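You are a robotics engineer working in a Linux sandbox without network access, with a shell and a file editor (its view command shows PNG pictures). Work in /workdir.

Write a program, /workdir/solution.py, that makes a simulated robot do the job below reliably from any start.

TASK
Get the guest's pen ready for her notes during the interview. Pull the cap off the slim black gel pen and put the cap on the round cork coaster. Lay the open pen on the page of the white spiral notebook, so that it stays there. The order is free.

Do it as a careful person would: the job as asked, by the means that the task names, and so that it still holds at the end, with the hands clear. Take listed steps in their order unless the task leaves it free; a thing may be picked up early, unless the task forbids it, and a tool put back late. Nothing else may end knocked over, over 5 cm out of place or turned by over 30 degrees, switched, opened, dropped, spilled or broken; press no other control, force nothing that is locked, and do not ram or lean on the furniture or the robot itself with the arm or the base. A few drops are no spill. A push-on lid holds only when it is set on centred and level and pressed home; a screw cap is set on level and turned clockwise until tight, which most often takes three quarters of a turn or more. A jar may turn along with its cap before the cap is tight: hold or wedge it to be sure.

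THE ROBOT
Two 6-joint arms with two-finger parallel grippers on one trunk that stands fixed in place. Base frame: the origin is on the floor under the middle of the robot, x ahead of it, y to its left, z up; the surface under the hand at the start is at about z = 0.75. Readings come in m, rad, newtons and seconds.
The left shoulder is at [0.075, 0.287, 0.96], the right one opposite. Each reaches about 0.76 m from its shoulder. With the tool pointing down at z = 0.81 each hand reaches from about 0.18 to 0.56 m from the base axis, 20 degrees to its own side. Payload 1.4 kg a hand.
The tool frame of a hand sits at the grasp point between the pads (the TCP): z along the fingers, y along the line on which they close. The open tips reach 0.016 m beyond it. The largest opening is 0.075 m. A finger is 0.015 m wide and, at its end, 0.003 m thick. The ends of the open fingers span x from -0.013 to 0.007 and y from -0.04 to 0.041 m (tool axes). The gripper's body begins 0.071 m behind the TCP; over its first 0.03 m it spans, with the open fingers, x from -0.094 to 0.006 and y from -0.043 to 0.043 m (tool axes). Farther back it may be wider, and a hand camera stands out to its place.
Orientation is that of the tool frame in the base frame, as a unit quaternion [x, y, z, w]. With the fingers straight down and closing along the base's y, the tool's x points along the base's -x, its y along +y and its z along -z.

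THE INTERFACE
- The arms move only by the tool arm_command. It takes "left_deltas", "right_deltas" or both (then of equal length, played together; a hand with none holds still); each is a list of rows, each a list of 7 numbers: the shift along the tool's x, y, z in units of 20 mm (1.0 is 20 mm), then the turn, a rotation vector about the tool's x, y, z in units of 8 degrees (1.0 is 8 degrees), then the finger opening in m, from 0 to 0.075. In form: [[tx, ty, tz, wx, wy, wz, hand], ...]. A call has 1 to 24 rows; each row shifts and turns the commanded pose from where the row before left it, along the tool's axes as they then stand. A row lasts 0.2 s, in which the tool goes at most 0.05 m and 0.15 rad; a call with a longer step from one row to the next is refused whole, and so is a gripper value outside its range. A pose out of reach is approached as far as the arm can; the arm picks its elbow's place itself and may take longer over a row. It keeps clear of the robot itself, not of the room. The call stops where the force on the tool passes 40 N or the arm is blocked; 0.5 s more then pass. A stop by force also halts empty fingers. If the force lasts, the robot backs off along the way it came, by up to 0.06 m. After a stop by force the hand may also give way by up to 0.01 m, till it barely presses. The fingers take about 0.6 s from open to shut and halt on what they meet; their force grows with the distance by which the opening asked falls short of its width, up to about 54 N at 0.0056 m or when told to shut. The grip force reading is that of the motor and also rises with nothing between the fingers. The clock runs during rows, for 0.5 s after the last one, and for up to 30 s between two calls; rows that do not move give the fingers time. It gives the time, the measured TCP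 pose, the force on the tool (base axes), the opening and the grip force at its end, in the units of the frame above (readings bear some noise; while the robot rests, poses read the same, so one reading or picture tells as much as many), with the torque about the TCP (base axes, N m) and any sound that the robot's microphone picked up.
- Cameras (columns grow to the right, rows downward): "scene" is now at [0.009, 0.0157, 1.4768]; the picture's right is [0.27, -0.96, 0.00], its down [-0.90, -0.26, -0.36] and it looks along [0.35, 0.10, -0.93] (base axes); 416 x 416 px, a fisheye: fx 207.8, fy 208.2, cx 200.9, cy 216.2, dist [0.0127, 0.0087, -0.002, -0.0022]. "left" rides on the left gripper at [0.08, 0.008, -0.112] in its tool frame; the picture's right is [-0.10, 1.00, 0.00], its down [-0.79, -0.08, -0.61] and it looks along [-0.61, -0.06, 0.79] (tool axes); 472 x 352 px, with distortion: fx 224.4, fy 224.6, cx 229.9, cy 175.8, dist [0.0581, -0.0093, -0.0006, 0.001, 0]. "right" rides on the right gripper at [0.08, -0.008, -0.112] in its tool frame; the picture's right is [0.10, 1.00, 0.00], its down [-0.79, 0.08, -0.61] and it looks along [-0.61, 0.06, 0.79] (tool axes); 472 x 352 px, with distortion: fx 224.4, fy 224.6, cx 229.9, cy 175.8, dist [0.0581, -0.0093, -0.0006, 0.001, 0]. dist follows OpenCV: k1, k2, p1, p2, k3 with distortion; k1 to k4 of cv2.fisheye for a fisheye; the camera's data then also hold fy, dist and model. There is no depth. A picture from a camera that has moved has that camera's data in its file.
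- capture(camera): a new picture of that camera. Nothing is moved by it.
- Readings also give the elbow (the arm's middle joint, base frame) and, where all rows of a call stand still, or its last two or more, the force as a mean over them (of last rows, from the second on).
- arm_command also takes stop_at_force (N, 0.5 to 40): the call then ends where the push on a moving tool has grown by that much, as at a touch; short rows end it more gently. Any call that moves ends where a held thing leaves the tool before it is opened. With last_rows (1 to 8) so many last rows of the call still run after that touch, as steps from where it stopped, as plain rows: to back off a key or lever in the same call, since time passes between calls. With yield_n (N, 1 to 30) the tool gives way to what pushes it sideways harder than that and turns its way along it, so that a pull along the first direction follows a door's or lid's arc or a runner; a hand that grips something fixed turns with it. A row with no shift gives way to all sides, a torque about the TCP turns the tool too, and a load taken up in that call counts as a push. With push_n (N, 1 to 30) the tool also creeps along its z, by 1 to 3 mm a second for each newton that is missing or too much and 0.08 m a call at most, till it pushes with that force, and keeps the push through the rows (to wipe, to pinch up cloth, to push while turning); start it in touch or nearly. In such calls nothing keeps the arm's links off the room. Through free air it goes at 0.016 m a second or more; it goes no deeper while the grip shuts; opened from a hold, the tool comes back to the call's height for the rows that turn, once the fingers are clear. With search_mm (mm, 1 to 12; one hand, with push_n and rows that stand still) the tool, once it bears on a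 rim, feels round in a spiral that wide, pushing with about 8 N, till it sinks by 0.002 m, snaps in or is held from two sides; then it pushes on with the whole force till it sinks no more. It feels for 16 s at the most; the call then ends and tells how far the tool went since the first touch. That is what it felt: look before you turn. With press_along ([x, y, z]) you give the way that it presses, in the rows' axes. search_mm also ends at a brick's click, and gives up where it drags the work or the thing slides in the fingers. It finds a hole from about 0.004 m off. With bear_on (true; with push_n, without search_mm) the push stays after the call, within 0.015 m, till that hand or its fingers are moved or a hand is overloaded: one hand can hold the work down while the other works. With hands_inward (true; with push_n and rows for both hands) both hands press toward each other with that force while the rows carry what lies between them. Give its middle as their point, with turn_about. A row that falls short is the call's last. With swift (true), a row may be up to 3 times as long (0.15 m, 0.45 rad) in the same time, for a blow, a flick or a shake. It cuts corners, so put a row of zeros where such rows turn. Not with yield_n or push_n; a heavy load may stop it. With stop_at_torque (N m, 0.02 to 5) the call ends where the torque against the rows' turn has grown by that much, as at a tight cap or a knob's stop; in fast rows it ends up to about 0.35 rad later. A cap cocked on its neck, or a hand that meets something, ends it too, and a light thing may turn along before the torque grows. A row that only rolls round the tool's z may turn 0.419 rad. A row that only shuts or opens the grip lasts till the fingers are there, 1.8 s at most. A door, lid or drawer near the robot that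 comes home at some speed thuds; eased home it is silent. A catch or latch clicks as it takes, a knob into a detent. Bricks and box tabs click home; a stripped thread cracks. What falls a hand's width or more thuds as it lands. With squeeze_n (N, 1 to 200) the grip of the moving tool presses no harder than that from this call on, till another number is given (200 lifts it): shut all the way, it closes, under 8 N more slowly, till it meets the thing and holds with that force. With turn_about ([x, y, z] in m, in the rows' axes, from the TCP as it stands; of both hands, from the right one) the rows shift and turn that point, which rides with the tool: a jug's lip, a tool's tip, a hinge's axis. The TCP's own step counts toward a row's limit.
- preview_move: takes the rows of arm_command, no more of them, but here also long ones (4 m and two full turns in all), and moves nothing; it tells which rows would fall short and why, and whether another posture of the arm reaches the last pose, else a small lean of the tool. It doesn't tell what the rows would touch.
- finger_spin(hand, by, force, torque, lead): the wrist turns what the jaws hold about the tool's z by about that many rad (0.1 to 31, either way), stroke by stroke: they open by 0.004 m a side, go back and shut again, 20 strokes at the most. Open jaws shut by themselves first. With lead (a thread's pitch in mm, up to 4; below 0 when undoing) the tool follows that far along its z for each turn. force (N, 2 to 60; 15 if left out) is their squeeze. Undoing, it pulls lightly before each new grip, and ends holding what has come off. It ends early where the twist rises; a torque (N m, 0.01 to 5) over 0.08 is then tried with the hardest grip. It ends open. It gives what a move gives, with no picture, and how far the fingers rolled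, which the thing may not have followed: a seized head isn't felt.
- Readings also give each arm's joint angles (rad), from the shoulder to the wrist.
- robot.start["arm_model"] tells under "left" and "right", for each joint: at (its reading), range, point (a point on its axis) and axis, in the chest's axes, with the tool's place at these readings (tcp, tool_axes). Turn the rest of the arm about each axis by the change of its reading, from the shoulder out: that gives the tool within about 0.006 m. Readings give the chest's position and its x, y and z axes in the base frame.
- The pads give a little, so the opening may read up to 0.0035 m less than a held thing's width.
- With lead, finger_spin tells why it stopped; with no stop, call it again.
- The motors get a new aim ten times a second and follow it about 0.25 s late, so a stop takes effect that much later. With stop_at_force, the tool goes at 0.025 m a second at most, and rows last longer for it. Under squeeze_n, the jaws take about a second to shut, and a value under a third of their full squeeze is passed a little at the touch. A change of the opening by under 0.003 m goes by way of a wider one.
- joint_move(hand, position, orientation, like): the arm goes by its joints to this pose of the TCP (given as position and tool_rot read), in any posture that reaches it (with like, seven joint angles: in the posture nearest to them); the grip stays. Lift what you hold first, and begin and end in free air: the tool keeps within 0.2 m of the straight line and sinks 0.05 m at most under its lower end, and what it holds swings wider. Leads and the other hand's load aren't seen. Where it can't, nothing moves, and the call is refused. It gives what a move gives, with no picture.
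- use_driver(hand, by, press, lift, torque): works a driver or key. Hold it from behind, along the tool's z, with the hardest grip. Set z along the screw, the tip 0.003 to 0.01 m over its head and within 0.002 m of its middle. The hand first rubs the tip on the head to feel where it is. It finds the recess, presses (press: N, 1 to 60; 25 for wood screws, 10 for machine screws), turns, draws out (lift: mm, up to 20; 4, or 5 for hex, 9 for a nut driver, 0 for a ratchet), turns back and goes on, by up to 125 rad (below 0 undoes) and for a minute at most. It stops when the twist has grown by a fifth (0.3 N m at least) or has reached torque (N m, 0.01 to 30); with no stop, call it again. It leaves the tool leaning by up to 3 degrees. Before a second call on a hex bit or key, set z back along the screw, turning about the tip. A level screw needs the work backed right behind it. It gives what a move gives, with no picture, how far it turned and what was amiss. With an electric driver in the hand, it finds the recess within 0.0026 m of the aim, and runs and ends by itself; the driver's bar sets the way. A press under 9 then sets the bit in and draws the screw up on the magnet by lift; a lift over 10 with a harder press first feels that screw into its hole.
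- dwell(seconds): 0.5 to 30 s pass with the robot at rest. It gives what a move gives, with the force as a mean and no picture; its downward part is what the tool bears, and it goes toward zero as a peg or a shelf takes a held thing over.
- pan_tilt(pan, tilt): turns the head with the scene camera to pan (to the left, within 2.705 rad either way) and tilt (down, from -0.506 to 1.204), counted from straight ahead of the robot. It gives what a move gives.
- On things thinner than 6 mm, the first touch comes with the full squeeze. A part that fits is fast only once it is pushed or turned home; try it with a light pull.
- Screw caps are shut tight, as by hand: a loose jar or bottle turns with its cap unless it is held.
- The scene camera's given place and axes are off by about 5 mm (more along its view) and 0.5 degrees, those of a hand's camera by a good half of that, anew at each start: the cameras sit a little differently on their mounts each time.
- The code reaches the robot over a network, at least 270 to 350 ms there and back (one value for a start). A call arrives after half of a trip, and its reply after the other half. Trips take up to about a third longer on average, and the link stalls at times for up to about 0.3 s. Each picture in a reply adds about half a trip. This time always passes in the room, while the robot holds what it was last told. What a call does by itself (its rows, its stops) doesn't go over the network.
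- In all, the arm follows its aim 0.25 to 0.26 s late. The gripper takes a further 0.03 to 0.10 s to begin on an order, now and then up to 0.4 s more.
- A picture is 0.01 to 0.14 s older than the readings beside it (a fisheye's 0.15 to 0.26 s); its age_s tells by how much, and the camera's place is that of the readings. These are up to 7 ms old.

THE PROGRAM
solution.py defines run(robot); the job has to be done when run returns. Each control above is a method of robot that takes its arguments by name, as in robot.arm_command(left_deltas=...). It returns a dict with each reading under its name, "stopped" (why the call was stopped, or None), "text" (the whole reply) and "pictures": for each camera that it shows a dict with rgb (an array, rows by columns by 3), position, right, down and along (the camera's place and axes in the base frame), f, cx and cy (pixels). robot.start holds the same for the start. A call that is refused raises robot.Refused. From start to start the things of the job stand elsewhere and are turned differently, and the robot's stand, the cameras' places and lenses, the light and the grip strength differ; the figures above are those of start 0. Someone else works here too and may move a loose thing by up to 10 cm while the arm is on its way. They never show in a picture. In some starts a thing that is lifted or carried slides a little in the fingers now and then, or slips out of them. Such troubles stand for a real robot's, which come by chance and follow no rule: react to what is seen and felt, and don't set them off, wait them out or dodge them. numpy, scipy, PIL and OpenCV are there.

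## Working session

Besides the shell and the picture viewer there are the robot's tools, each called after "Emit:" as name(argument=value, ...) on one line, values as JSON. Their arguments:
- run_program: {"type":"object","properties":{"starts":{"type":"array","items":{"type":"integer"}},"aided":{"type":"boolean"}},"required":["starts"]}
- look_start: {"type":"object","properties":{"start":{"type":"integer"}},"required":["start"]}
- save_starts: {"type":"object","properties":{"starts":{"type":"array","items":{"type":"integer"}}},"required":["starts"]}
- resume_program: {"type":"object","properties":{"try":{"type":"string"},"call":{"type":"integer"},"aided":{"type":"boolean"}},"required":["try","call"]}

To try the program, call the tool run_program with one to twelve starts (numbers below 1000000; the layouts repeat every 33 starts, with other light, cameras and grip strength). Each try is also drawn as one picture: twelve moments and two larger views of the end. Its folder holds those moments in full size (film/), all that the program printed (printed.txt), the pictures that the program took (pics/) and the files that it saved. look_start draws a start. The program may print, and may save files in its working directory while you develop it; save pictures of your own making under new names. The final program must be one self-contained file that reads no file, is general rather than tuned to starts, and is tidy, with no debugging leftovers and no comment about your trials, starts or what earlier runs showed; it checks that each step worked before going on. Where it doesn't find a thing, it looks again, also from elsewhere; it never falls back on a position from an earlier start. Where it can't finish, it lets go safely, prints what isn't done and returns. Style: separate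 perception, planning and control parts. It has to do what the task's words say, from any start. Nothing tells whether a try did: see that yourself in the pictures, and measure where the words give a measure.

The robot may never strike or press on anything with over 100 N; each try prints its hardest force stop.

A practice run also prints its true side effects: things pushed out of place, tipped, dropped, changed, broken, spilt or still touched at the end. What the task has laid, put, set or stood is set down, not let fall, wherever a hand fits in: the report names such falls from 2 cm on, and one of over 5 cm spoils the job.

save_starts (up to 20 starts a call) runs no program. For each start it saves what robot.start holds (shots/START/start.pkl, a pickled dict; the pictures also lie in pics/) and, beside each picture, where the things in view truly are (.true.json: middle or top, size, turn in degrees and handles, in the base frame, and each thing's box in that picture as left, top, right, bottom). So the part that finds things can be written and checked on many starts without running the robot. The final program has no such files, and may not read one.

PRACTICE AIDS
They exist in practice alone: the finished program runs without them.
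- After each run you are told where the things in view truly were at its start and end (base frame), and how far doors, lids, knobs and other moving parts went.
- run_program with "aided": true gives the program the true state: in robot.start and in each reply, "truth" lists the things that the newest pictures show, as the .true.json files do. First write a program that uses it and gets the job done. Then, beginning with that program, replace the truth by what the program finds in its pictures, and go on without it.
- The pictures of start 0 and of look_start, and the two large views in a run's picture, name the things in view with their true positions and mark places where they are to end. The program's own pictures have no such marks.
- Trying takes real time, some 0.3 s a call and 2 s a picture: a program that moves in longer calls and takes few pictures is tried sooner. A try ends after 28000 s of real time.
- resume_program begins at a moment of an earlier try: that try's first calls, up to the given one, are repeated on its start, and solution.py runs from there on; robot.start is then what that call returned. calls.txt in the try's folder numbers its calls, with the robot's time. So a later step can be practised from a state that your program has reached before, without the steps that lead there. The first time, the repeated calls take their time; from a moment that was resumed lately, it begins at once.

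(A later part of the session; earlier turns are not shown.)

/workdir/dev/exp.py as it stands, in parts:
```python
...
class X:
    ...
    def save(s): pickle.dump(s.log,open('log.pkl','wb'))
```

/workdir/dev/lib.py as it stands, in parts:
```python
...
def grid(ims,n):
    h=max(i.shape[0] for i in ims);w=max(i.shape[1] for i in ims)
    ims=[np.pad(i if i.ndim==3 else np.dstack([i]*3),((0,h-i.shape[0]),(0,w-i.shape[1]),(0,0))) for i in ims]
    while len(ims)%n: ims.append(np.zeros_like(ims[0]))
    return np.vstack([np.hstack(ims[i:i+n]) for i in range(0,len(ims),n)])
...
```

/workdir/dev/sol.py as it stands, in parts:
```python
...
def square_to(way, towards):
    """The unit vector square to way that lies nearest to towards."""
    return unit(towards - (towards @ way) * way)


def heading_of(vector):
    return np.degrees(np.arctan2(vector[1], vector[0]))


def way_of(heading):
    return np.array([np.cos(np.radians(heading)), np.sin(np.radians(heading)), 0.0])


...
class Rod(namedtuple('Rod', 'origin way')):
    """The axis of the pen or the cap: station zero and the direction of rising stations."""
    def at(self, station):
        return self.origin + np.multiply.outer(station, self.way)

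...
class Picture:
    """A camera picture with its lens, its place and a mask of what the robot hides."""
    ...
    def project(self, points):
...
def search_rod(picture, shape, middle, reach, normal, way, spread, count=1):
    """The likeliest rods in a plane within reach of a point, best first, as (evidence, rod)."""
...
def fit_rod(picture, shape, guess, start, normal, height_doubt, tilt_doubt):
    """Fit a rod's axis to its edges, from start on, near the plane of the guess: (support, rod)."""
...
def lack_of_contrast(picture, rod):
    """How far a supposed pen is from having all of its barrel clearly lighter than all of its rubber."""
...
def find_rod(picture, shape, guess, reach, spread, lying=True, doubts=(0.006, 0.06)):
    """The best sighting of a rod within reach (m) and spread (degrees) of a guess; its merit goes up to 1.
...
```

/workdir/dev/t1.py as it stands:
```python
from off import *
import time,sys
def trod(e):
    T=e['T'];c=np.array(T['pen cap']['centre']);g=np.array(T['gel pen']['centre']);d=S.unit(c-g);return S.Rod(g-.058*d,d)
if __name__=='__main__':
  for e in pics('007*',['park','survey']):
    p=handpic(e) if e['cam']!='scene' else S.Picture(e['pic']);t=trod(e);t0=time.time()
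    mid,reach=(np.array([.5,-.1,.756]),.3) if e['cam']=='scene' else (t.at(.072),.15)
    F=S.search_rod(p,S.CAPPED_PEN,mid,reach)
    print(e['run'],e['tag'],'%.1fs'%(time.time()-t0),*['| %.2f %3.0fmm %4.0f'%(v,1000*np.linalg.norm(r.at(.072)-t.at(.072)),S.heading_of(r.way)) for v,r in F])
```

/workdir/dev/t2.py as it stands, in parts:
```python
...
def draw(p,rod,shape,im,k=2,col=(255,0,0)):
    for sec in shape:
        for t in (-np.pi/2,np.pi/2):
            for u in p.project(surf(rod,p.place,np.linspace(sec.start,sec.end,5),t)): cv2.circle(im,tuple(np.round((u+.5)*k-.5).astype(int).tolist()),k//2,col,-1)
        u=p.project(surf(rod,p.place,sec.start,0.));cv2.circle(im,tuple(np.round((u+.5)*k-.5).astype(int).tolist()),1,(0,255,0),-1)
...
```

Emit:
run_program(starts=[100,101,102,103,104,105,106,107,108,109,110,111])

```text
start 100: the program ran to its end; ended at 292 s after 122 calls; force stops 0; side effects: none; picture: runs/015_start100/film.png
truly, at the start (base frame, m): gel pen middle [0.47, -0.089, 0.755], turned -120.0 degrees; coaster middle [0.613, -0.278, 0.753], turned 98.0 degrees; spiral notebook middle [0.601, 0.077, 0.761], turned 45.0 degrees; lid middle [0.24, -0.38, 0.96], turned 20.0 degrees; water bottle middle [0.24, -0.38, 0.856], turned 20.0 degrees; tall glass middle [0.31, -0.48, 0.825], turned 0.0 degrees; mug middle [0.32, -0.64, 0.797], turned -160.0 degrees; dial middle [0.47, -0.57, 0.798], turned to 0.0 degrees (shut 0.0, open 355.0); kitchen timer middle [0.47, -0.57, 0.767], turned 10.0 degrees; sponge middle [0.55, -0.44, 0.766]; pen cap middle [0.532, -0.126, 0.756], turned -120.0 degrees; highlighter cap middle [0.634, -0.454, 0.759], turned 98.0 degrees
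truly, at the end (base frame, m): gel pen middle [0.598, 0.085, 0.768], turned -115.0 degrees; coaster middle [0.611, -0.28, 0.753], turned 98.0 degrees; spiral notebook middle [0.601, 0.077, 0.761], turned 45.0 degrees; lid middle [0.24, -0.38, 0.96], turned 20.0 degrees; tall glass middle [0.31, -0.48, 0.825], turned 0.0 degrees; water bottle middle [0.24, -0.38, 0.856], turned 20.0 degrees; mug middle [0.32, -0.64, 0.797], turned -160.0 degrees; dial middle [0.47, -0.57, 0.798], turned to 0.0 degrees (shut 0.0, open 355.0); kitchen timer middle [0.47, -0.57, 0.767], turned 10.0 degrees; sponge middle [0.55, -0.44, 0.766]; highlighter cap middle [0.634, -0.454, 0.759], turned 98.0 degrees
truly, parts that move: dial turns from 0 (shut) to 355 (open) degrees: 0 at the start, 0 to 0 on the way, 0 at the end; guest pop screen turns from 0 (shut) to 150 (open) degrees: -0 at the start, -0 to -0 on the way, -0 at the end; guest boom forearm turns from 0 (shut) to 45 (open) degrees: -0 at the start, -0 to -0 on the way, -0 at the end; guest boom arm turns from 0 (shut) to 45 (open) degrees: -0 at the start, -0 to -0 on the way, -0 at the end; guest shock mount turns from 0 (shut) to 20 (open) degrees: -0 at the start, -0 to -0 on the way, -0 at the end; guest microphone clamp slides from -2 (shut) to 3 (open) mm: -0 at the start, -0 to -0 on the way, -0 at the end
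Done.

start 101: the program ran to its end; ended at 192 s after 87 calls; force stops 0; side effects: none; picture: runs/015_start101/film.png
truly, at the start (base frame, m): gel pen middle [0.52, -0.189, 0.755], turned -120.0 degrees; coaster middle [0.659, -0.335, 0.753], turned 16.0 degrees; spiral notebook middle [0.651, -0.023, 0.761], turned 45.0 degrees; lid middle [0.29, -0.48, 0.96], turned 20.0 degrees; water bottle middle [0.29, -0.48, 0.856], turned 20.0 degrees; pen cap middle [0.582, -0.226, 0.756], turned -120.0 degrees; tall glass middle [0.36, -0.58, 0.825], turned 0.0 degrees
truly, at the end (base frame, m): gel pen middle [0.626, -0.023, 0.768], turned -115.0 degrees; coaster middle [0.659, -0.341, 0.753], turned 16.0 degrees; spiral notebook middle [0.651, -0.023, 0.761], turned 45.0 degrees; lid middle [0.29, -0.48, 0.96], turned 20.0 degrees; water bottle middle [0.29, -0.48, 0.856], turned 20.0 degrees; tall glass middle [0.36, -0.58, 0.825], turned 0.0 degrees; mug middle [0.37, -0.74, 0.797], turned -160.0 degrees; dial middle [0.52, -0.67, 0.798], turned to 0.0 degrees (shut 0.0, open 355.0); kitchen timer middle [0.52, -0.67, 0.767], turned 10.0 degrees; sponge middle [0.6, -0.54, 0.766]
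truly, parts that move: dial turns from 0 (shut) to 355 (open) degrees: 0 at the start, 0 to 0 on the way, 0 at the end; guest boom forearm turns from 0 (shut) to 45 (open) degrees: -0 at the start, -0 to -0 on the way, -0 at the end; guest boom arm turns from 0 (shut) to 45 (open) degrees: -0 at the start, -0 to -0 on the way, -0 at the end; guest shock mount turns from 0 (shut) to 20 (open) degrees: -0 at the start, -0 to -0 on the way, -0 at the end; guest microphone clamp slides from -2 (shut) to 3 (open) mm: -0 at the start, -0 to -0 on the way, -0 at the end; guest pop screen turns from 0 (shut) to 150 (open) degrees: -0 at the start, -0 to -0 on the way, -0 at the end
Done.

start 102: the program ran to its end; ended at 178 s after 83 calls; force stops 0; side effects: none; picture: runs/015_start102/film.png
truly, at the start (base frame, m): gel pen middle [0.52, -0.139, 0.755], turned -120.0 degrees; coaster middle [0.472, -0.3, 0.753], turned 140.0 degrees; spiral notebook middle [0.651, 0.027, 0.761], turned 45.0 degrees; lid middle [0.29, -0.43, 0.96], turned 20.0 degrees; water bottle middle [0.29, -0.43, 0.856], turned 20.0 degrees; pen cap middle [0.582, -0.176, 0.756], turned -120.0 degrees; tall glass middle [0.36, -0.53, 0.825], turned 0.0 degrees
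truly, at the end (base frame, m): gel pen middle [0.638, 0.035, 0.768], turned -117.0 degrees; coaster middle [0.473, -0.3, 0.753], turned 141.0 degrees; spiral notebook middle [0.651, 0.027, 0.761], turned 45.0 degrees; lid middle [0.29, -0.43, 0.96], turned 20.0 degrees; water bottle middle [0.29, -0.43, 0.856], turned 20.0 degrees; tall glass middle [0.36, -0.53, 0.825], turned 0.0 degrees; mug middle [0.37, -0.69, 0.797], turned -160.0 degrees; dial middle [0.52, -0.62, 0.798], turned to 0.0 degrees (shut 0.0, open 355.0); kitchen timer middle [0.52, -0.62, 0.767], turned 10.0 degrees; pen cap middle [0.485, -0.305, 0.762], turned -116.0 degrees; sponge middle [0.6, -0.49, 0.766]
truly, parts that move: dial turns from 0 (shut) to 355 (open) degrees: 0 at the start, 0 to 0 on the way, 0 at the end; guest boom forearm turns from 0 (shut) to 45 (open) degrees: -0 at the start, -0 to -0 on the way, -0 at the end; guest boom arm turns from 0 (shut) to 45 (open) degrees: -0 at the start, -0 to -0 on the way, -0 at the end; guest shock mount turns from 0 (shut) to 20 (open) degrees: -0 at the start, -0 to -0 on the way, -0 at the end; guest microphone clamp slides from -2 (shut) to 3 (open) mm: -0 at the start, -0 to -0 on the way, -0 at the end; guest pop screen turns from 0 (shut) to 150 (open) degrees: -0 at the start, -0 to -0 on the way, -0 at the end
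Done.

start 103: the program ran to its end; ended at 184 s after 88 calls; force stops 0; side effects: none; picture: runs/015_start103/film.png
truly, at the start (base frame, m): gel pen middle [0.47, -0.089, 0.755], turned -120.0 degrees; coaster middle [0.501, -0.251, 0.753], turned -107.0 degrees; spiral notebook middle [0.601, 0.077, 0.761], turned 45.0 degrees; pen cap middle [0.532, -0.126, 0.756], turned -120.0 degrees; water bottle middle [0.24, -0.38, 0.856], turned 20.0 degrees; sponge middle [0.55, -0.44, 0.766]; marker pen cap middle [0.643, -0.385, 0.759], turned 85.0 degrees; highlighter cap middle [0.634, -0.454, 0.759], turned 98.0 degrees
truly, at the end (base frame, m): gel pen middle [0.613, 0.059, 0.768], turned 63.0 degrees; coaster middle [0.497, -0.257, 0.753], turned -107.0 degrees; spiral notebook middle [0.601, 0.077, 0.761], turned 45.0 degrees; lid middle [0.24, -0.38, 0.96], turned 20.0 degrees; tall glass middle [0.31, -0.48, 0.825], turned 0.0 degrees; water bottle middle [0.24, -0.38, 0.856], turned 20.0 degrees; mug middle [0.32, -0.64, 0.797], turned -160.0 degrees; dial middle [0.47, -0.57, 0.798], turned to 0.0 degrees (shut 0.0, open 355.0); kitchen timer middle [0.47, -0.57, 0.767], turned 10.0 degrees; sponge middle [0.55, -0.44, 0.766]; pen cap middle [0.495, -0.257, 0.762], turned -116.0 degrees; highlighter cap middle [0.634, -0.454, 0.759], turned 98.0 degrees
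truly, parts that move: dial turns from 0 (shut) to 355 (open) degrees: 0 at the start, 0 to 0 on the way, 0 at the end; guest boom forearm turns from 0 (shut) to 45 (open) degrees: -0 at the start, -0 to -0 on the way, -0 at the end; guest boom arm turns from 0 (shut) to 45 (open) degrees: -0 at the start, -0 to -0 on the way, -0 at the end; guest shock mount turns from 0 (shut) to 20 (open) degrees: -0 at the start, -0 to -0 on the way, -0 at the end; guest microphone clamp slides from -2 (shut) to 3 (open) mm: -0 at the start, -0 to -0 on the way, -0 at the end; guest pop screen turns from 0 (shut) to 150 (open) degrees: -0 at the start, -0 to -0 on the way, -0 at the end
Done.

start 104: the program ran to its end; ended at 172 s after 79 calls; force stops 0; side effects: none; picture: runs/015_start104/film.png
truly, at the start (base frame, m): gel pen middle [0.52, -0.139, 0.755], turned -120.0 degrees; coaster middle [0.513, -0.319, 0.753], turned 76.0 degrees; spiral notebook middle [0.651, 0.027, 0.761], turned 45.0 degrees; water bottle middle [0.29, -0.43, 0.856], turned 20.0 degrees; pen cap middle [0.582, -0.176, 0.756], turned -120.0 degrees; tall glass middle [0.36, -0.53, 0.825], turned 0.0 degrees; sponge middle [0.6, -0.49, 0.766]; marker pen cap middle [0.693, -0.435, 0.759], turned 85.0 degrees
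truly, at the end (base frame, m): gel pen middle [0.634, 0.028, 0.768], turned -116.0 degrees; coaster middle [0.514, -0.319, 0.753], turned 76.0 degrees; spiral notebook middle [0.651, 0.027, 0.761], turned 45.0 degrees; lid middle [0.29, -0.43, 0.96], turned 20.0 degrees; water bottle middle [0.29, -0.43, 0.856], turned 20.0 degrees; tall glass middle [0.36, -0.53, 0.825], turned 0.0 degrees; mug middle [0.37, -0.69, 0.797], turned -160.0 degrees; dial middle [0.52, -0.62, 0.798], turned to 0.0 degrees (shut 0.0, open 355.0); kitchen timer middle [0.52, -0.62, 0.767], turned 10.0 degrees; pen cap middle [0.527, -0.328, 0.762], turned -117.0 degrees; sponge middle [0.6, -0.49, 0.766]
truly, parts that move: dial turns from 0 (shut) to 355 (open) degrees: 0 at the start, 0 to 0 on the way, 0 at the end; guest boom forearm turns from 0 (shut) to 45 (open) degrees: -0 at the start, -0 to -0 on the way, -0 at the end; guest boom arm turns from 0 (shut) to 45 (open) degrees: -0 at the start, -0 to -0 on the way, -0 at the end; guest shock mount turns from 0 (shut) to 20 (open) degrees: -0 at the start, -0 to -0 on the way, -0 at the end; guest microphone clamp slides from -2 (shut) to 3 (open) mm: -0 at the start, -0 to -0 on the way, -0 at the end; guest pop screen turns from 0 (shut) to 150 (open) degrees: -0 at the start, -0 to -0 on the way, -0 at the end
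Done.

start 105: the program ran to its end; ended at 178 s after 84 calls; force stops 0; side effects: none; picture: runs/015_start105/film.png
truly, at the start (base frame, m): gel pen middle [0.47, -0.089, 0.755], turned -120.0 degrees; coaster middle [0.4, -0.237, 0.753], turned -156.0 degrees; spiral notebook middle [0.601, 0.077, 0.761], turned 45.0 degrees; lid middle [0.24, -0.38, 0.96], turned 19.0 degrees; water bottle middle [0.24, -0.38, 0.856], turned 19.0 degrees; pen cap middle [0.532, -0.126, 0.756], turned -120.0 degrees; tall glass middle [0.31, -0.48, 0.825], turned 0.0 degrees; guest pop screen middle [0.716, 0.331, 1.06], turned to -0.0 degrees (shut 0.0, open 150.0); guest microphone middle [0.786, 0.294, 0.982], turned -28.0 degrees
truly, at the end (base frame, m): gel pen middle [0.594, 0.077, 0.768], turned -116.0 degrees; coaster middle [0.397, -0.243, 0.753], turned -156.0 degrees; spiral notebook middle [0.601, 0.077, 0.761], turned 45.0 degrees; lid middle [0.24, -0.38, 0.96], turned 19.0 degrees; tall glass middle [0.31, -0.48, 0.825], turned 0.0 degrees; water bottle middle [0.24, -0.38, 0.856], turned 19.0 degrees; mug middle [0.32, -0.64, 0.797], turned -160.0 degrees; dial middle [0.47, -0.57, 0.798], turned to 0.0 degrees (shut 0.0, open 355.0); kitchen timer middle [0.47, -0.57, 0.767], turned 10.0 degrees; sponge middle [0.55, -0.44, 0.766]; pen cap middle [0.403, -0.239, 0.762], turned -115.0 degrees; highlighter cap middle [0.634, -0.454, 0.759], turned 98.0 degrees
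truly, parts that move: guest pop screen turns from 0 (shut) to 150 (open) degrees: -0 at the start, -0 to -0 on the way, -0 at the end; dial turns from 0 (shut) to 355 (open) degrees: 0 at the start, 0 to 0 on the way, 0 at the end; guest boom forearm turns from 0 (shut) to 45 (open) degrees: -0 at the start, -0 to -0 on the way, -0 at the end; guest boom arm turns from 0 (shut) to 45 (open) degrees: -0 at the start, -0 to -0 on the way, -0 at the end; guest shock mount turns from 0 (shut) to 20 (open) degrees: -0 at the start, -0 to -0 on the way, -0 at the end; guest microphone clamp slides from -2 (shut) to 3 (open) mm: -0 at the start, -0 to -0 on the way, -0 at the end
Done.

start 106: the program ran to its end; ended at 189 s after 89 calls; force stops 0; side effects: none; picture: runs/015_start106/film.png
truly, at the start (base frame, m): gel pen middle [0.52, -0.139, 0.755], turned -120.0 degrees; coaster middle [0.463, -0.327, 0.753], turned -79.0 degrees; spiral notebook middle [0.651, 0.027, 0.761], turned 45.0 degrees; water bottle middle [0.29, -0.43, 0.856], turned 20.0 degrees; pen cap middle [0.582, -0.176, 0.756], turned -120.0 degrees; tall glass middle [0.36, -0.53, 0.825], turned 0.0 degrees; sponge middle [0.6, -0.49, 0.766]
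truly, at the end (base frame, m): gel pen middle [0.641, 0.017, 0.768], turned -118.0 degrees; coaster middle [0.464, -0.327, 0.753], turned -79.0 degrees; spiral notebook middle [0.651, 0.027, 0.761], turned 45.0 degrees; lid middle [0.29, -0.43, 0.96], turned 20.0 degrees; water bottle middle [0.29, -0.43, 0.856], turned 20.0 degrees; tall glass middle [0.36, -0.53, 0.825], turned 0.0 degrees; mug middle [0.37, -0.69, 0.797], turned -160.0 degrees; dial middle [0.52, -0.62, 0.798], turned to 0.0 degrees (shut 0.0, open 355.0); pen cap middle [0.46, -0.328, 0.761], turned -109.0 degrees; kitchen timer middle [0.52, -0.62, 0.767], turned 10.0 degrees; sponge middle [0.6, -0.49, 0.766]
truly, parts that move: dial turns from 0 (shut) to 355 (open) degrees: 0 at the start, 0 to 0 on the way, 0 at the end; guest boom forearm turns from 0 (shut) to 45 (open) degrees: -0 at the start, -0 to -0 on the way, -0 at the end; guest boom arm turns from 0 (shut) to 45 (open) degrees: -0 at the start, -0 to -0 on the way, -0 at the end; guest shock mount turns from 0 (shut) to 20 (open) degrees: -0 at the start, -0 to -0 on the way, -0 at the end; guest microphone clamp slides from -2 (shut) to 3 (open) mm: -0 at the start, -0 to -0 on the way, -0 at the end; guest pop screen turns from 0 (shut) to 150 (open) degrees: -0 at the start, -0 to -0 on the way, -0 at the end
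Done.

start 107: the program ran to its end; ended at 174 s after 85 calls; force stops 0; side effects: none; picture: runs/015_start107/film.png
truly, at the start (base frame, m): gel pen middle [0.47, -0.089, 0.755], turned -120.0 degrees; coaster middle [0.432, -0.281, 0.753], turned -10.0 degrees; spiral notebook middle [0.601, 0.077, 0.761], turned 45.0 degrees; lid middle [0.24, -0.38, 0.96], turned 20.0 degrees; water bottle middle [0.24, -0.38, 0.856], turned 20.0 degrees; tall glass middle [0.31, -0.48, 0.825], turned 0.0 degrees; mug middle [0.32, -0.64, 0.797], turned -160.0 degrees; dial middle [0.47, -0.57, 0.798], turned to 0.0 degrees (shut 0.0, open 355.0); kitchen timer middle [0.47, -0.57, 0.767], turned 10.0 degrees; pen cap middle [0.532, -0.126, 0.756], turned -120.0 degrees; sponge middle [0.55, -0.44, 0.766]; guest pop screen middle [0.716, 0.331, 1.06], turned to -0.0 degrees (shut 0.0, open 150.0); highlighter cap middle [0.634, -0.454, 0.759], turned 98.0 degrees; guest microphone middle [0.786, 0.294, 0.982], turned -28.0 degrees
truly, at the end (base frame, m): gel pen middle [0.59, 0.074, 0.768], turned -117.0 degrees; coaster middle [0.433, -0.281, 0.753], turned -10.0 degrees; spiral notebook middle [0.601, 0.077, 0.761], turned 45.0 degrees; lid middle [0.24, -0.38, 0.96], turned 20.0 degrees; tall glass middle [0.31, -0.48, 0.825], turned 0.0 degrees; water bottle middle [0.24, -0.38, 0.856], turned 20.0 degrees; mug middle [0.32, -0.64, 0.797], turned -160.0 degrees; dial middle [0.47, -0.57, 0.798], turned to 0.0 degrees (shut 0.0, open 355.0); kitchen timer middle [0.47, -0.57, 0.767], turned 10.0 degrees; pen cap middle [0.43, -0.277, 0.762], turned -113.0 degrees; sponge middle [0.55, -0.44, 0.766]; highlighter cap middle [0.634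, -0.454, 0.759], turned 98.0 degrees
truly, parts that move: dial turns from 0 (shut) to 355 (open) degrees: 0 at the start, 0 to 0 on the way, 0 at the end; guest pop screen turns from 0 (shut) to 150 (open) degrees: -0 at the start, -0 to -0 on the way, -0 at the end; guest boom forearm turns from 0 (shut) to 45 (open) degrees: -0 at the start, -0 to -0 on the way, -0 at the end; guest boom arm turns from 0 (shut) to 45 (open) degrees: -0 at the start, -0 to -0 on the way, -0 at the end; guest shock mount turns from 0 (shut) to 20 (open) degrees: -0 at the start, -0 to -0 on the way, -0 at the end
Done.

start 108: the program ran to its end; ended at 186 s after 86 calls; force stops 0; side effects: none; picture: runs/015_start108/film.png
truly, at the start (base frame, m): gel pen middle [0.47, -0.139, 0.755], turned -120.0 degrees; coaster middle [0.631, -0.239, 0.753], turned 77.0 degrees; spiral notebook middle [0.601, 0.027, 0.761], turned 45.0 degrees; pen cap middle [0.532, -0.176, 0.756], turned -120.0 degrees; tall glass middle [0.31, -0.53, 0.825], turned 0.0 degrees; sponge middle [0.55, -0.49, 0.766]; marker pen cap middle [0.643, -0.435, 0.759], turned 85.0 degrees; highlighter cap middle [0.634, -0.504, 0.759], turned 98.0 degrees; marker pen middle [0.69, -0.44, 0.758], turned 85.0 degrees; highlighter middle [0.681, -0.498, 0.758], turned 98.0 degrees
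truly, at the end (base frame, m): gel pen middle [0.599, 0.017, 0.768], turned 65.0 degrees; coaster middle [0.628, -0.244, 0.753], turned 77.0 degrees; spiral notebook middle [0.601, 0.027, 0.761], turned 45.0 degrees; lid middle [0.24, -0.43, 0.96], turned 20.0 degrees; water bottle middle [0.24, -0.43, 0.856], turned 20.0 degrees; tall glass middle [0.31, -0.53, 0.825], turned 0.0 degrees; mug middle [0.32, -0.69, 0.797], turned -160.0 degrees; dial middle [0.47, -0.62, 0.798], turned to 0.0 degrees (shut 0.0, open 355.0); kitchen timer middle [0.47, -0.62, 0.767], turned 10.0 degrees; sponge middle [0.55, -0.49, 0.766]; highlighter cap middle [0.634, -0.504, 0.759], turned 98.0 degrees; marker pen cap middle [0.643, -0.435, 0.759], turned 85.0 degrees
truly, parts that move: guest pop screen turns from 0 (shut) to 150 (open) degrees: -0 at the start, -0 to -0 on the way, -0 at the end; dial turns from 0 (shut) to 355 (open) degrees: 0 at the start, 0 to 0 on the way, 0 at the end; guest boom forearm turns from 0 (shut) to 45 (open) degrees: -0 at the start, -0 to -0 on the way, -0 at the end; guest boom arm turns from 0 (shut) to 45 (open) degrees: -0 at the start, -0 to -0 on the way, -0 at the end; guest shock mount turns from 0 (shut) to 20 (open) degrees: -0 at the start, -0 to -0 on the way, -0 at the end
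Done.

start 109: the program ran to its end; ended at 182 s after 83 calls; force stops 0; side effects: none; picture: runs/015_start109/film.png
truly, at the start (base frame, m): gel pen middle [0.52, -0.089, 0.755], turned -120.0 degrees; coaster middle [0.513, -0.317, 0.753], turned 2.0 degrees; spiral notebook middle [0.651, 0.077, 0.761], turned 45.0 degrees; lid middle [0.29, -0.38, 0.96], turned 20.0 degrees; water bottle middle [0.29, -0.38, 0.856], turned 20.0 degrees; pen cap middle [0.582, -0.126, 0.756], turned -120.0 degrees; tall glass middle [0.36, -0.48, 0.825], turned 0.0 degrees; sponge middle [0.6, -0.44, 0.766]; marker pen cap middle [0.693, -0.385, 0.759], turned 85.0 degrees; dial middle [0.52, -0.57, 0.798], turned to 0.0 degrees (shut 0.0, open 355.0); highlighter cap middle [0.684, -0.454, 0.759], turned 98.0 degrees; kitchen timer middle [0.52, -0.57, 0.767], turned 10.0 degrees; marker pen middle [0.74, -0.39, 0.758], turned 85.0 degrees
truly, at the end (base frame, m): gel pen middle [0.624, 0.076, 0.768], turned -116.0 degrees; coaster middle [0.517, -0.317, 0.753], turned 2.0 degrees; spiral notebook middle [0.651, 0.077, 0.761], turned 45.0 degrees; lid middle [0.29, -0.38, 0.96], turned 20.0 degrees; water bottle middle [0.29, -0.38, 0.856], turned 20.0 degrees; tall glass middle [0.36, -0.48, 0.825], turned 0.0 degrees; mug middle [0.37, -0.64, 0.797], turned -160.0 degrees; dial middle [0.52, -0.57, 0.798], turned to 0.0 degrees (shut 0.0, open 355.0); kitchen timer middle [0.52, -0.57, 0.767], turned 10.0 degrees; pen cap middle [0.508, -0.323, 0.762], turned -113.0 degrees; sponge middle [0.6, -0.44, 0.766]
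truly, parts that move: dial turns from 0 (shut) to 355 (open) degrees: 0 at the start, 0 to 0 on the way, 0 at the end; guest boom forearm turns from 0 (shut) to 45 (open) degrees: -0 at the start, -0 to -0 on the way, -0 at the end; guest boom arm turns from 0 (shut) to 45 (open) degrees: -0 at the start, -0 to -0 on the way, -0 at the end; guest shock mount turns from 0 (shut) to 20 (open) degrees: -0 at the start, -0 to -0 on the way, -0 at the end; guest microphone clamp slides from -2 (shut) to 3 (open) mm: -0 at the start, -0 to -0 on the way, -0 at the end; guest pop screen turns from 0 (shut) to 150 (open) degrees: -0 at the start, -0 to -0 on the way, -0 at the end
Done.

start 110: the program ran to its end; ended at 188 s after 86 calls; force stops 0; side effects: none; picture: runs/015_start110/film.png
truly, at the start (base frame, m): gel pen middle [0.47, -0.189, 0.755], turned -120.0 degrees; coaster middle [0.391, -0.341, 0.753], turned 158.0 degrees; spiral notebook middle [0.601, -0.023, 0.761], turned 45.0 degrees; lid middle [0.24, -0.48, 0.96], turned 20.0 degrees; water bottle middle [0.24, -0.48, 0.856], turned 20.0 degrees; pen cap middle [0.532, -0.226, 0.756], turned -120.0 degrees; tall glass middle [0.31, -0.58, 0.825], turned 0.0 degrees; sponge middle [0.55, -0.54, 0.766]; guest pop screen middle [0.716, 0.231, 1.06], turned to -0.0 degrees (shut 0.0, open 150.0)
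truly, at the end (base frame, m): gel pen middle [0.594, -0.032, 0.768], turned -123.0 degrees; coaster middle [0.39, -0.344, 0.753], turned 158.0 degrees; spiral notebook middle [0.601, -0.023, 0.761], turned 45.0 degrees; lid middle [0.24, -0.48, 0.96], turned 20.0 degrees; water bottle middle [0.24, -0.48, 0.856], turned 20.0 degrees; tall glass middle [0.31, -0.58, 0.825], turned 0.0 degrees; pen cap middle [0.394, -0.344, 0.762], turned -116.0 degrees; mug middle [0.32, -0.74, 0.797], turned -160.0 degrees; dial middle [0.47, -0.67, 0.798], turned to 0.0 degrees (shut 0.0, open 355.0); kitchen timer middle [0.47, -0.67, 0.767], turned 10.0 degrees; sponge middle [0.55, -0.54, 0.766]; highlighter cap middle [0.634, -0.554, 0.759], turned 98.0 degrees; marker pen cap middle [0.643, -0.485, 0.759], turned 85.0 degrees
truly, parts that move: guest pop screen turns from 0 (shut) to 150 (open) degrees: -0 at the start, -0 to -0 on the way, -0 at the end; dial turns from 0 (shut) to 355 (open) degrees: 0 at the start, 0 to 0 on the way, 0 at the end; guest boom forearm turns from 0 (shut) to 45 (open) degrees: -0 at the start, -0 to -0 on the way, -0 at the end; guest boom arm turns from 0 (shut) to 45 (open) degrees: -0 at the start, -0 to -0 on the way, -0 at the end; guest shock mount turns from 0 (shut) to 20 (open) degrees: -0 at the start, -0 to -0 on the way, -0 at the end; guest microphone clamp slides from -2 (shut) to 3 (open) mm: -0 at the start, -0 to -0 on the way, -0 at the end
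Done.

start 111: the program ran to its end; ended at 184 s after 86 calls; force stops 0; side effects: none; picture: runs/015_start111/film.png
truly, at the start (base frame, m): gel pen middle [0.52, -0.139, 0.755], turned -120.0 degrees; coaster middle [0.551, -0.317, 0.753], turned 173.0 degrees; spiral notebook middle [0.651, 0.027, 0.761], turned 45.0 degrees; lid middle [0.29, -0.43, 0.96], turned 20.0 degrees; water bottle middle [0.29, -0.43, 0.856], turned 20.0 degrees; tall glass middle [0.36, -0.53, 0.825], turned 0.0 degrees; mug middle [0.37, -0.69, 0.797], turned -160.0 degrees; dial middle [0.52, -0.62, 0.798], turned to 0.0 degrees (shut 0.0, open 355.0); kitchen timer middle [0.52, -0.62, 0.767], turned 10.0 degrees; sponge middle [0.6, -0.49, 0.766]
truly, at the end (base frame, m): gel pen middle [0.647, 0.026, 0.768], turned -118.0 degrees; coaster middle [0.552, -0.317, 0.753], turned 173.0 degrees; spiral notebook middle [0.651, 0.027, 0.761], turned 45.0 degrees; lid middle [0.29, -0.43, 0.96], turned 20.0 degrees; water bottle middle [0.29, -0.43, 0.856], turned 20.0 degrees; tall glass middle [0.36, -0.53, 0.825], turned 0.0 degrees; mug middle [0.37, -0.69, 0.797], turned -160.0 degrees; dial middle [0.52, -0.62, 0.798], turned to 0.0 degrees (shut 0.0, open 355.0); kitchen timer middle [0.52, -0.62, 0.767], turned 10.0 degrees; sponge middle [0.6, -0.49, 0.766]; pen cap middle [0.555, -0.318, 0.761], turned -114.0 degrees
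truly, parts that move: dial turns from 0 (shut) to 355 (open) degrees: 0 at the start, 0 to 0 on the way, 0 at the end; guest boom forearm turns from 0 (shut) to 45 (open) degrees: -0 at the start, -0 to -0 on the way, -0 at the end; guest boom arm turns from 0 (shut) to 45 (open) degrees: -0 at the start, -0 to -0 on the way, -0 at the end; guest shock mount turns from 0 (shut) to 20 (open) degrees: -0 at the start, -0 to -0 on the way, -0 at the end; guest microphone clamp slides from -2 (shut) to 3 (open) mm: -0 at the start, -0 to -0 on the way, -0 at the end; guest pop screen turns from 0 (shut) to 150 (open) degrees: -0 at the start, -0 to -0 on the way, -0 at the end
Done.
```

View /workdir/runs/015_start100/film.png

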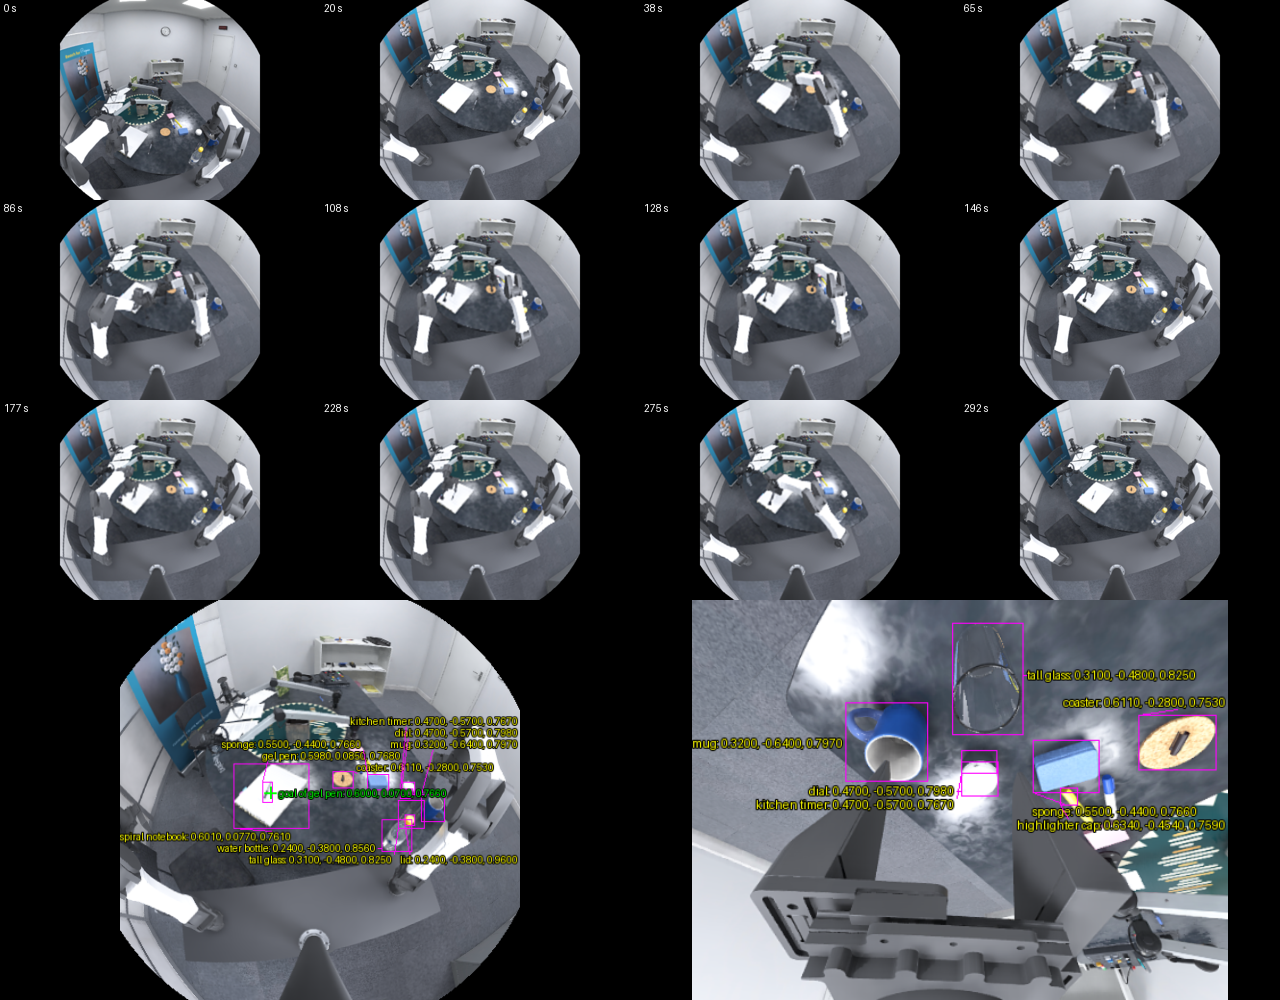

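```bash
cd /workdir && ls runs/015_start100 runs/015_start100/film; ls runs/015_start100/pics | grep png | tr '\n' ' '
cat > dev/allpics.py <<'E'
import sys,glob,cv2,numpy as np
fs=sorted(glob.glob('/workdir/runs/'+sys.argv[1]+'/pics/*.png'))
a,b=map(int,sys.argv[2].split(':')) if len(sys.argv)>2 else (0,9999)
ims=[]
for f in fs:
    n=int(f.split('/')[-1][:3])
    if a<=n<=b:
        im=cv2.resize(cv2.imread(f),(272,204),interpolation=cv2.INTER_AREA);cv2.putText(im,f.split('/')[-1][:-4],(3,198),0,.5,(0,255,255),1);ims.append(im)
ims=ims[:42]
while len(ims)%7: ims.append(0*ims[0])
cv2.imwrite('/workdir/m.png',np.vstack([np.hstack(ims[i:i+7]) for i in range(0,len(ims),7)]))
E
python dev/allpics.py 015_start100
```

```text
runs/015_start100:
calls.txt
film
film.png
pics
printed.txt
solution.py

runs/015_start100/film:
00_0s.png
01_20s.png
02_38s.png
03_65s.png
04_86s.png
05_108s.png
06_128s.png
07_146s.png
08_177s.png
09_228s.png
10_275s.png
11_292s.png
000_left.png 000_right.png 000_scene.png 009_scene.png 012_right.png 015_right.png 018_right.png 020_right.png 023_right.png 031_right.png 038_right.png 042_left.png 045_left.png 047_left.png 050_left.png 059_right.png 062_right.png 080_right.png 081_right.png 087_scene.png 101_left.png 103_left.png 105_left.png 108_left.png 110_left.png 112_left.png 115_left.png 117_left.png 120_left.png 122_left.png 126_left.png 128_left.png 131_left.png 133_left.png 137_left.png 139_left.png 142_left.png 147_right.png 153_scene.png 
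```

View /workdir/m.png

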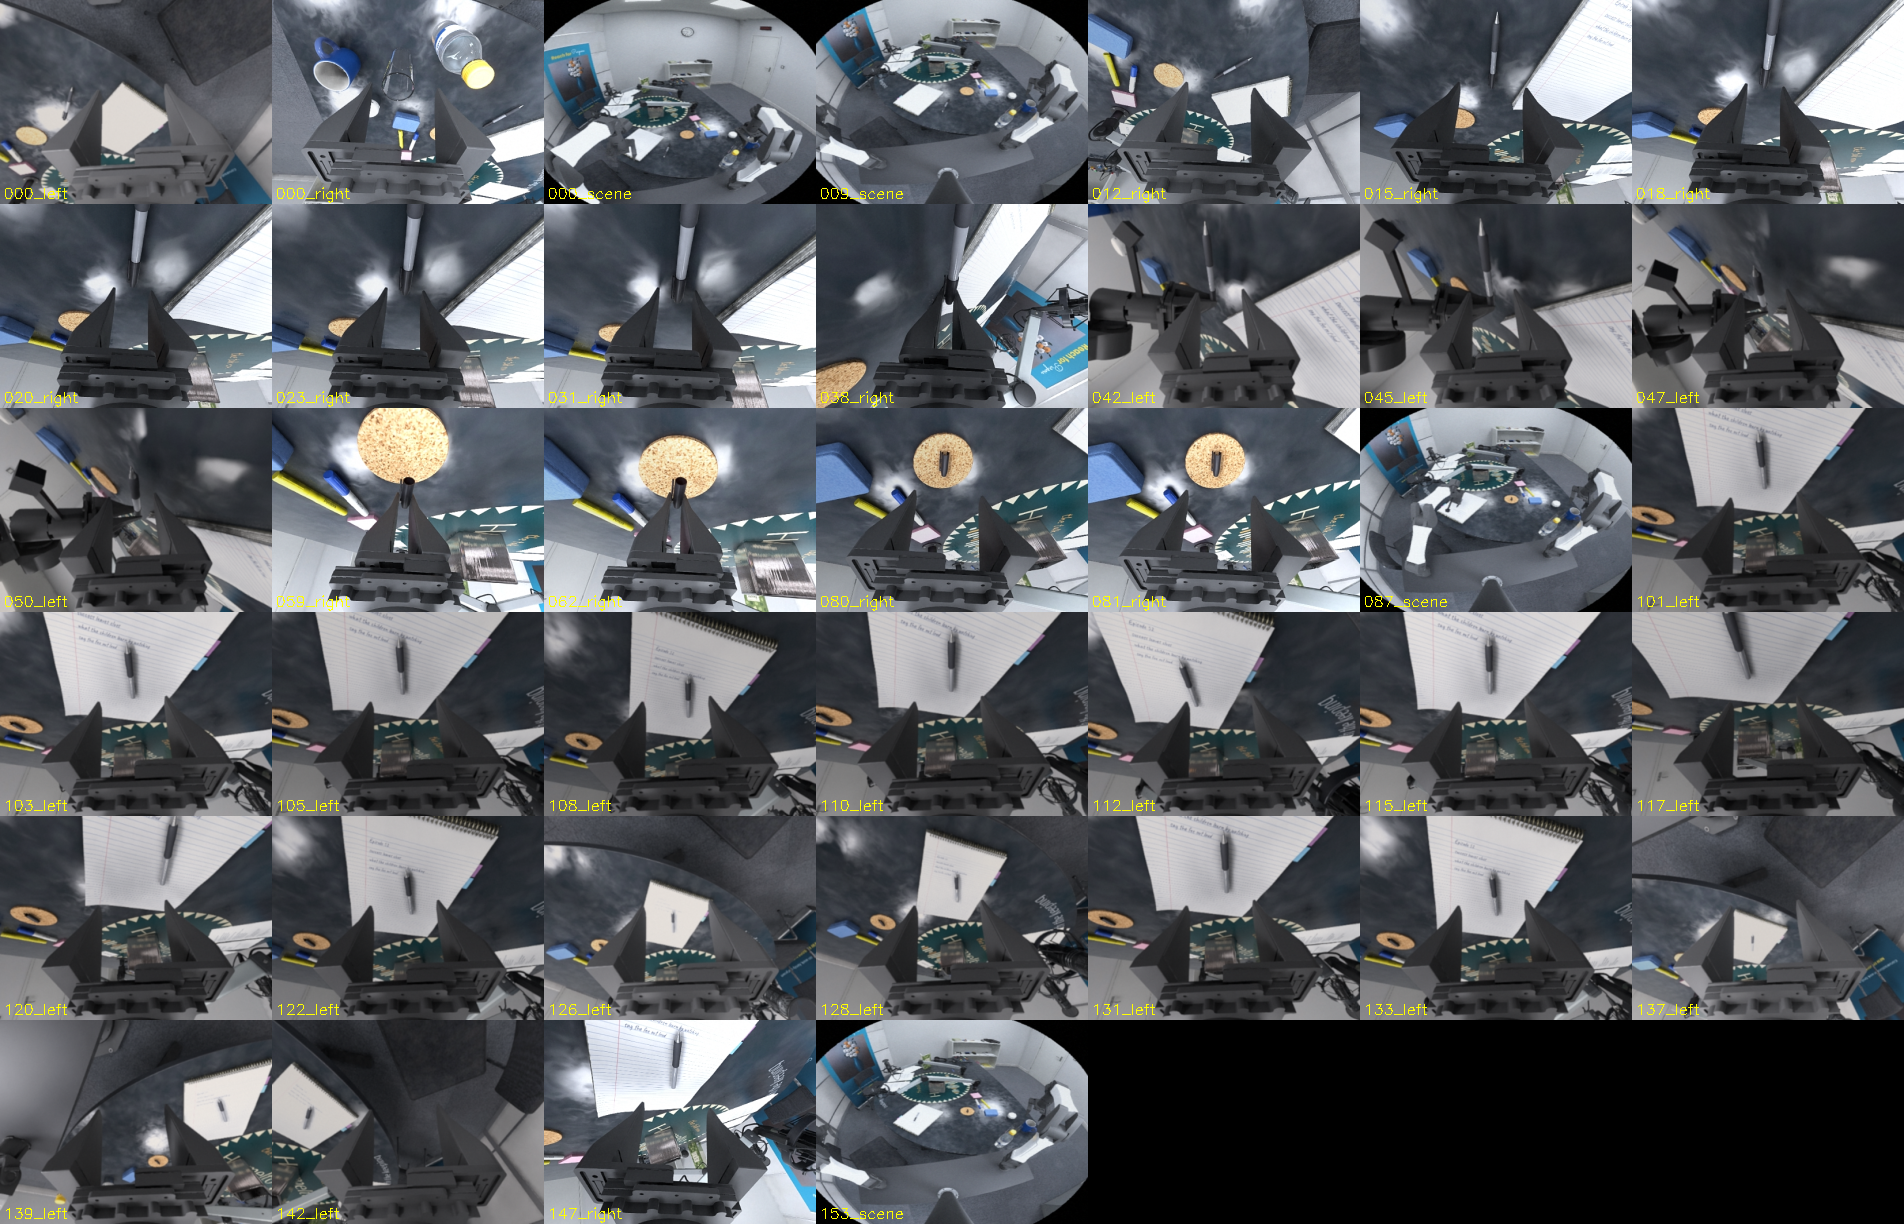

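```bash
cd /workdir && cat dev/t9.py dev/t2.py | head -80; cat runs/015_start100/pics/101_left.json; cat > dev/t10.py <<'E'
import sys,json,glob,cv2,numpy as np
sys.path.insert(0,'/workdir/dev')
import sol as S
def load(f):
    d=json.load(open(f[:-4]+'.json'));d['rgb']=cv2.imread(f)[...,::-1].copy();return d
if __name__=='__main__':
  way=S.way_of(-25);g=S.Rod(np.array([.598,.085,.768])-.061*way,way)
  for f in sorted(glob.glob('/workdir/runs/015_start100/pics/1[0-4]*.png')):
    p=S.Picture(load(f))
    rod,m=S.find_rod(p,S.OPEN_PEN,g,0.05,40)
    sup,_=S.fit_rod(p,S.OPEN_PEN,rod,rod,S.UP,.006,.06)
    [(ev,_)]=S.search_rod(p,S.OPEN_PEN,rod.at(.061)+.004*S.UP,.004,S.square_to(rod.way,S.UP),rod.way,0)
    print(f[-13:],'%.2f'%m,'sup %.1f ev %.2f lack %.2f'%(sup,ev,S.lack_of_contrast(p,rod)),rod.at(.061).round(3),round(S.heading_of(rod.way)))
E
python dev/t10.py
```

```text
from show import *
from multiprocessing import Pool
import collections
def job(e):
    n,a,k,v=e['found'][0];sh=SH(a[0]);p=handpic(e);old=S.Rod(**v['rod'])
    rod,m=S.find_rod(p,sh,S.Rod(**a[1]),*a[2:],**k);t=e['T'].get('gel pen')
    ok=t and np.linalg.norm((rod.at(.058)-t['centre'])[:2])<.045 and abs(rod.way@S.way_of(t['yaw']+90))>.9
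    return e['run'][1:3]+'_'+e['run'][9:]+':%d'%e['n'],(sh==S.OPEN_PEN,e['tag'].split('/')[-2],bool(ok)),float(m),v['merit'],1000*np.linalg.norm(rod.at(.1)-old.at(.1))
if __name__=='__main__':
    E=[e for e in pics(sys.argv[1]) if e['found'] and e['found'][0][0]=='find_rod' and len(e['found'][0][1][0])>1 and not (e['run'] in('012_start24','012_start32') and 'follow' in e['tag'] and e['n']>60) and e['found'][0][2].get('doubts')!=(.002,.015)]
    D=collections.defaultdict(list)
    for r in Pool(4).map(job,E): D[r[1]].append(r)
    for k in sorted(D):
        v=np.array([r[2:] for r in D[k]]);w=sorted(D[k],key=lambda r:r[2],reverse=not k[2])[0]
        print(k,len(v),'new',np.percentile(v[:,0],[0,10,50,100]).round(2),'old',np.percentile(v[:,1],[0,10,50]).round(2),'d',np.percentile(v[:,2],[50,90,100]).round(1),w[0])
from t1 import *
def surf(rod,eye,station,turn):
    across=S.unit(np.cross(rod.way,eye-rod.origin));facing=np.cross(across,rod.way)
    station,turn=np.broadcast_arrays(station,turn);radius=np.interp(station,*S.OUTLINE)[...,None]
    return rod.at(station)+radius*(np.cos(turn)[...,None]*facing+np.sin(turn)[...,None]*across)
def draw(p,rod,shape,im,k=2,col=(255,0,0)):
    for sec in shape:
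        for t in (-np.pi/2,np.pi/2):
            for u in p.project(surf(rod,p.place,np.linspace(sec.start,sec.end,5),t)): cv2.circle(im,tuple(np.round((u+.5)*k-.5).astype(int).tolist()),k//2,col,-1)
        u=p.project(surf(rod,p.place,sec.start,0.));cv2.circle(im,tuple(np.round((u+.5)*k-.5).astype(int).tolist()),1,(0,255,0),-1)
if __name__=='__main__':
  ims=[];last=None
  for e in pics('007*',sys.argv[1].split(',')):
    if e['cam']=='scene' or (e['tag']=='at' and e['cam']=='right'):continue
    p=handpic(e);t=trod(e);t0=time.time();P=pose(e['r'],e['cam'])
    v,f=S.find_rod(p,S.CAPPED_PEN,t,.04,16,e['cam']=='right')
    s=.13 if e['cam']=='right' else .05
    print(('\n'+e['run'][4:]) if e['run']!=last else '','| %.2f %.0f'%v,np.round(1000*(f.at(s)-t.at(s))).astype(int),np.round(np.degrees(f.way-t.way)).astype(int),end='');last=e['run']
    im=cv2.resize(e['pic']['rgb'],None,fx=2,fy=2,interpolation=cv2.INTER_CUBIC);draw(p,f,S.CAPPED_PEN,im);ims.append(im[:360,400:560] if e['cam']=='right' else im[:400,340:540])
  print(time.time()-t0);save(grid(ims,12 if e['cam']=='right' else 9),'/workdir/m.png')
{"position": [0.4642, 0.1485, 0.9533], "right": [0.496, 0.8674, 0.0383], "down": [0.3845, -0.259, 0.886], "along": [0.7785, -0.4248, -0.4621], "f": 224.4, "cx": 229.9, "cy": 175.8, "fy": 224.6, "dist": [0.0581, -0.0093, -0.0006, 0.001, 0], "model": "radial", "age_s": 0.109}/101_left.png 0.54 sup 11.5 ev 0.77 lack 0.00 [0.617 0.07  0.773] -22
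/103_left.png 0.32 sup 15.1 ev 0.54 lack 0.19 [0.616 0.07  0.775] -19
/105_left.png 0.46 sup 15.2 ev 0.58 lack 0.04 [0.616 0.069 0.775] -20
/108_left.png 0.53 sup 13.7 ev 0.62 lack 0.00 [0.616 0.063 0.774] -21
/110_left.png 0.51 sup 15.5 ev 0.65 lack 0.06 [0.617 0.07  0.776] -21
/112_left.png 0.53 sup 15.4 ev 0.71 lack 0.00 [0.619 0.071 0.771] -22
/115_left.png 0.57 sup 6.6 ev 0.81 lack 0.00 [0.618 0.07  0.774] -23
/117_left.png 0.42 sup 9.0 ev 0.57 lack 0.00 [0.62  0.063 0.769] -37
/120_left.png 0.56 sup 15.0 ev 0.64 lack 0.00 [0.613 0.066 0.778] -21
/122_left.png 0.40 sup 7.0 ev 0.88 lack 0.11 [0.619 0.071 0.771] -25
/126_left.png 0.45 sup 7.3 ev 0.78 lack 0.00 [0.632 0.053 0.769] -24
/128_left.png 0.57 sup 12.2 ev 0.81 lack 0.00 [0.627 0.052 0.77 ] -25
/131_left.png 0.44 sup 14.9 ev 0.62 lack 0.11 [0.615 0.071 0.776] -20
/133_left.png 0.48 sup 14.3 ev 0.62 lack 0.04 [0.618 0.068 0.772] -19
/137_left.png 0.31 sup 3.6 ev 0.62 lack 0.00 [0.642 0.047 0.77 ] -25
/139_left.png 0.51 sup 10.1 ev 0.77 lack 0.00 [0.607 0.036 0.77 ] -26
/142_left.png 0.43 sup 9.5 ev 0.61 lack 0.00 [0.629 0.076 0.77 ] -21
147_right.png 0.69 sup 18.7 ev 0.79 lack 0.00 [0.601 0.081 0.764] -24
```

```bash
cd /workdir && cat > dev/t11.py <<'E'
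from show import *
from t10 import load
way=S.way_of(-25);g=S.Rod(np.array([.598,.085,.768])-.061*way,way)
ims=[]
for f in sorted(glob.glob('/workdir/runs/015_start100/pics/1[0-4]*.png')):
    d=load(f);p=S.Picture(d)
    rod,m=S.find_rod(p,S.OPEN_PEN,g,0.12,40 if '101' in f[-13:] else 180)
    z=3;im=cv2.resize(d['rgb'],None,fx=z,fy=z,interpolation=cv2.INTER_CUBIC);draw(p,rod,S.OPEN_PEN,im,z);c=(z*p.project(np.array([.616,.07,.77]))).astype(int);im=im[max(0,c[1]-220):,max(0,c[0]-100):][:400,:200].copy();cv2.putText(im,'%s %.2f'%(f[-13:-4],m),(3,394),0,.5,(255,0,0),1);ims.append(im)
save(grid(ims,9),'/workdir/m.png')
E
cd dev && python t11.py
```

```text
(no output)
```

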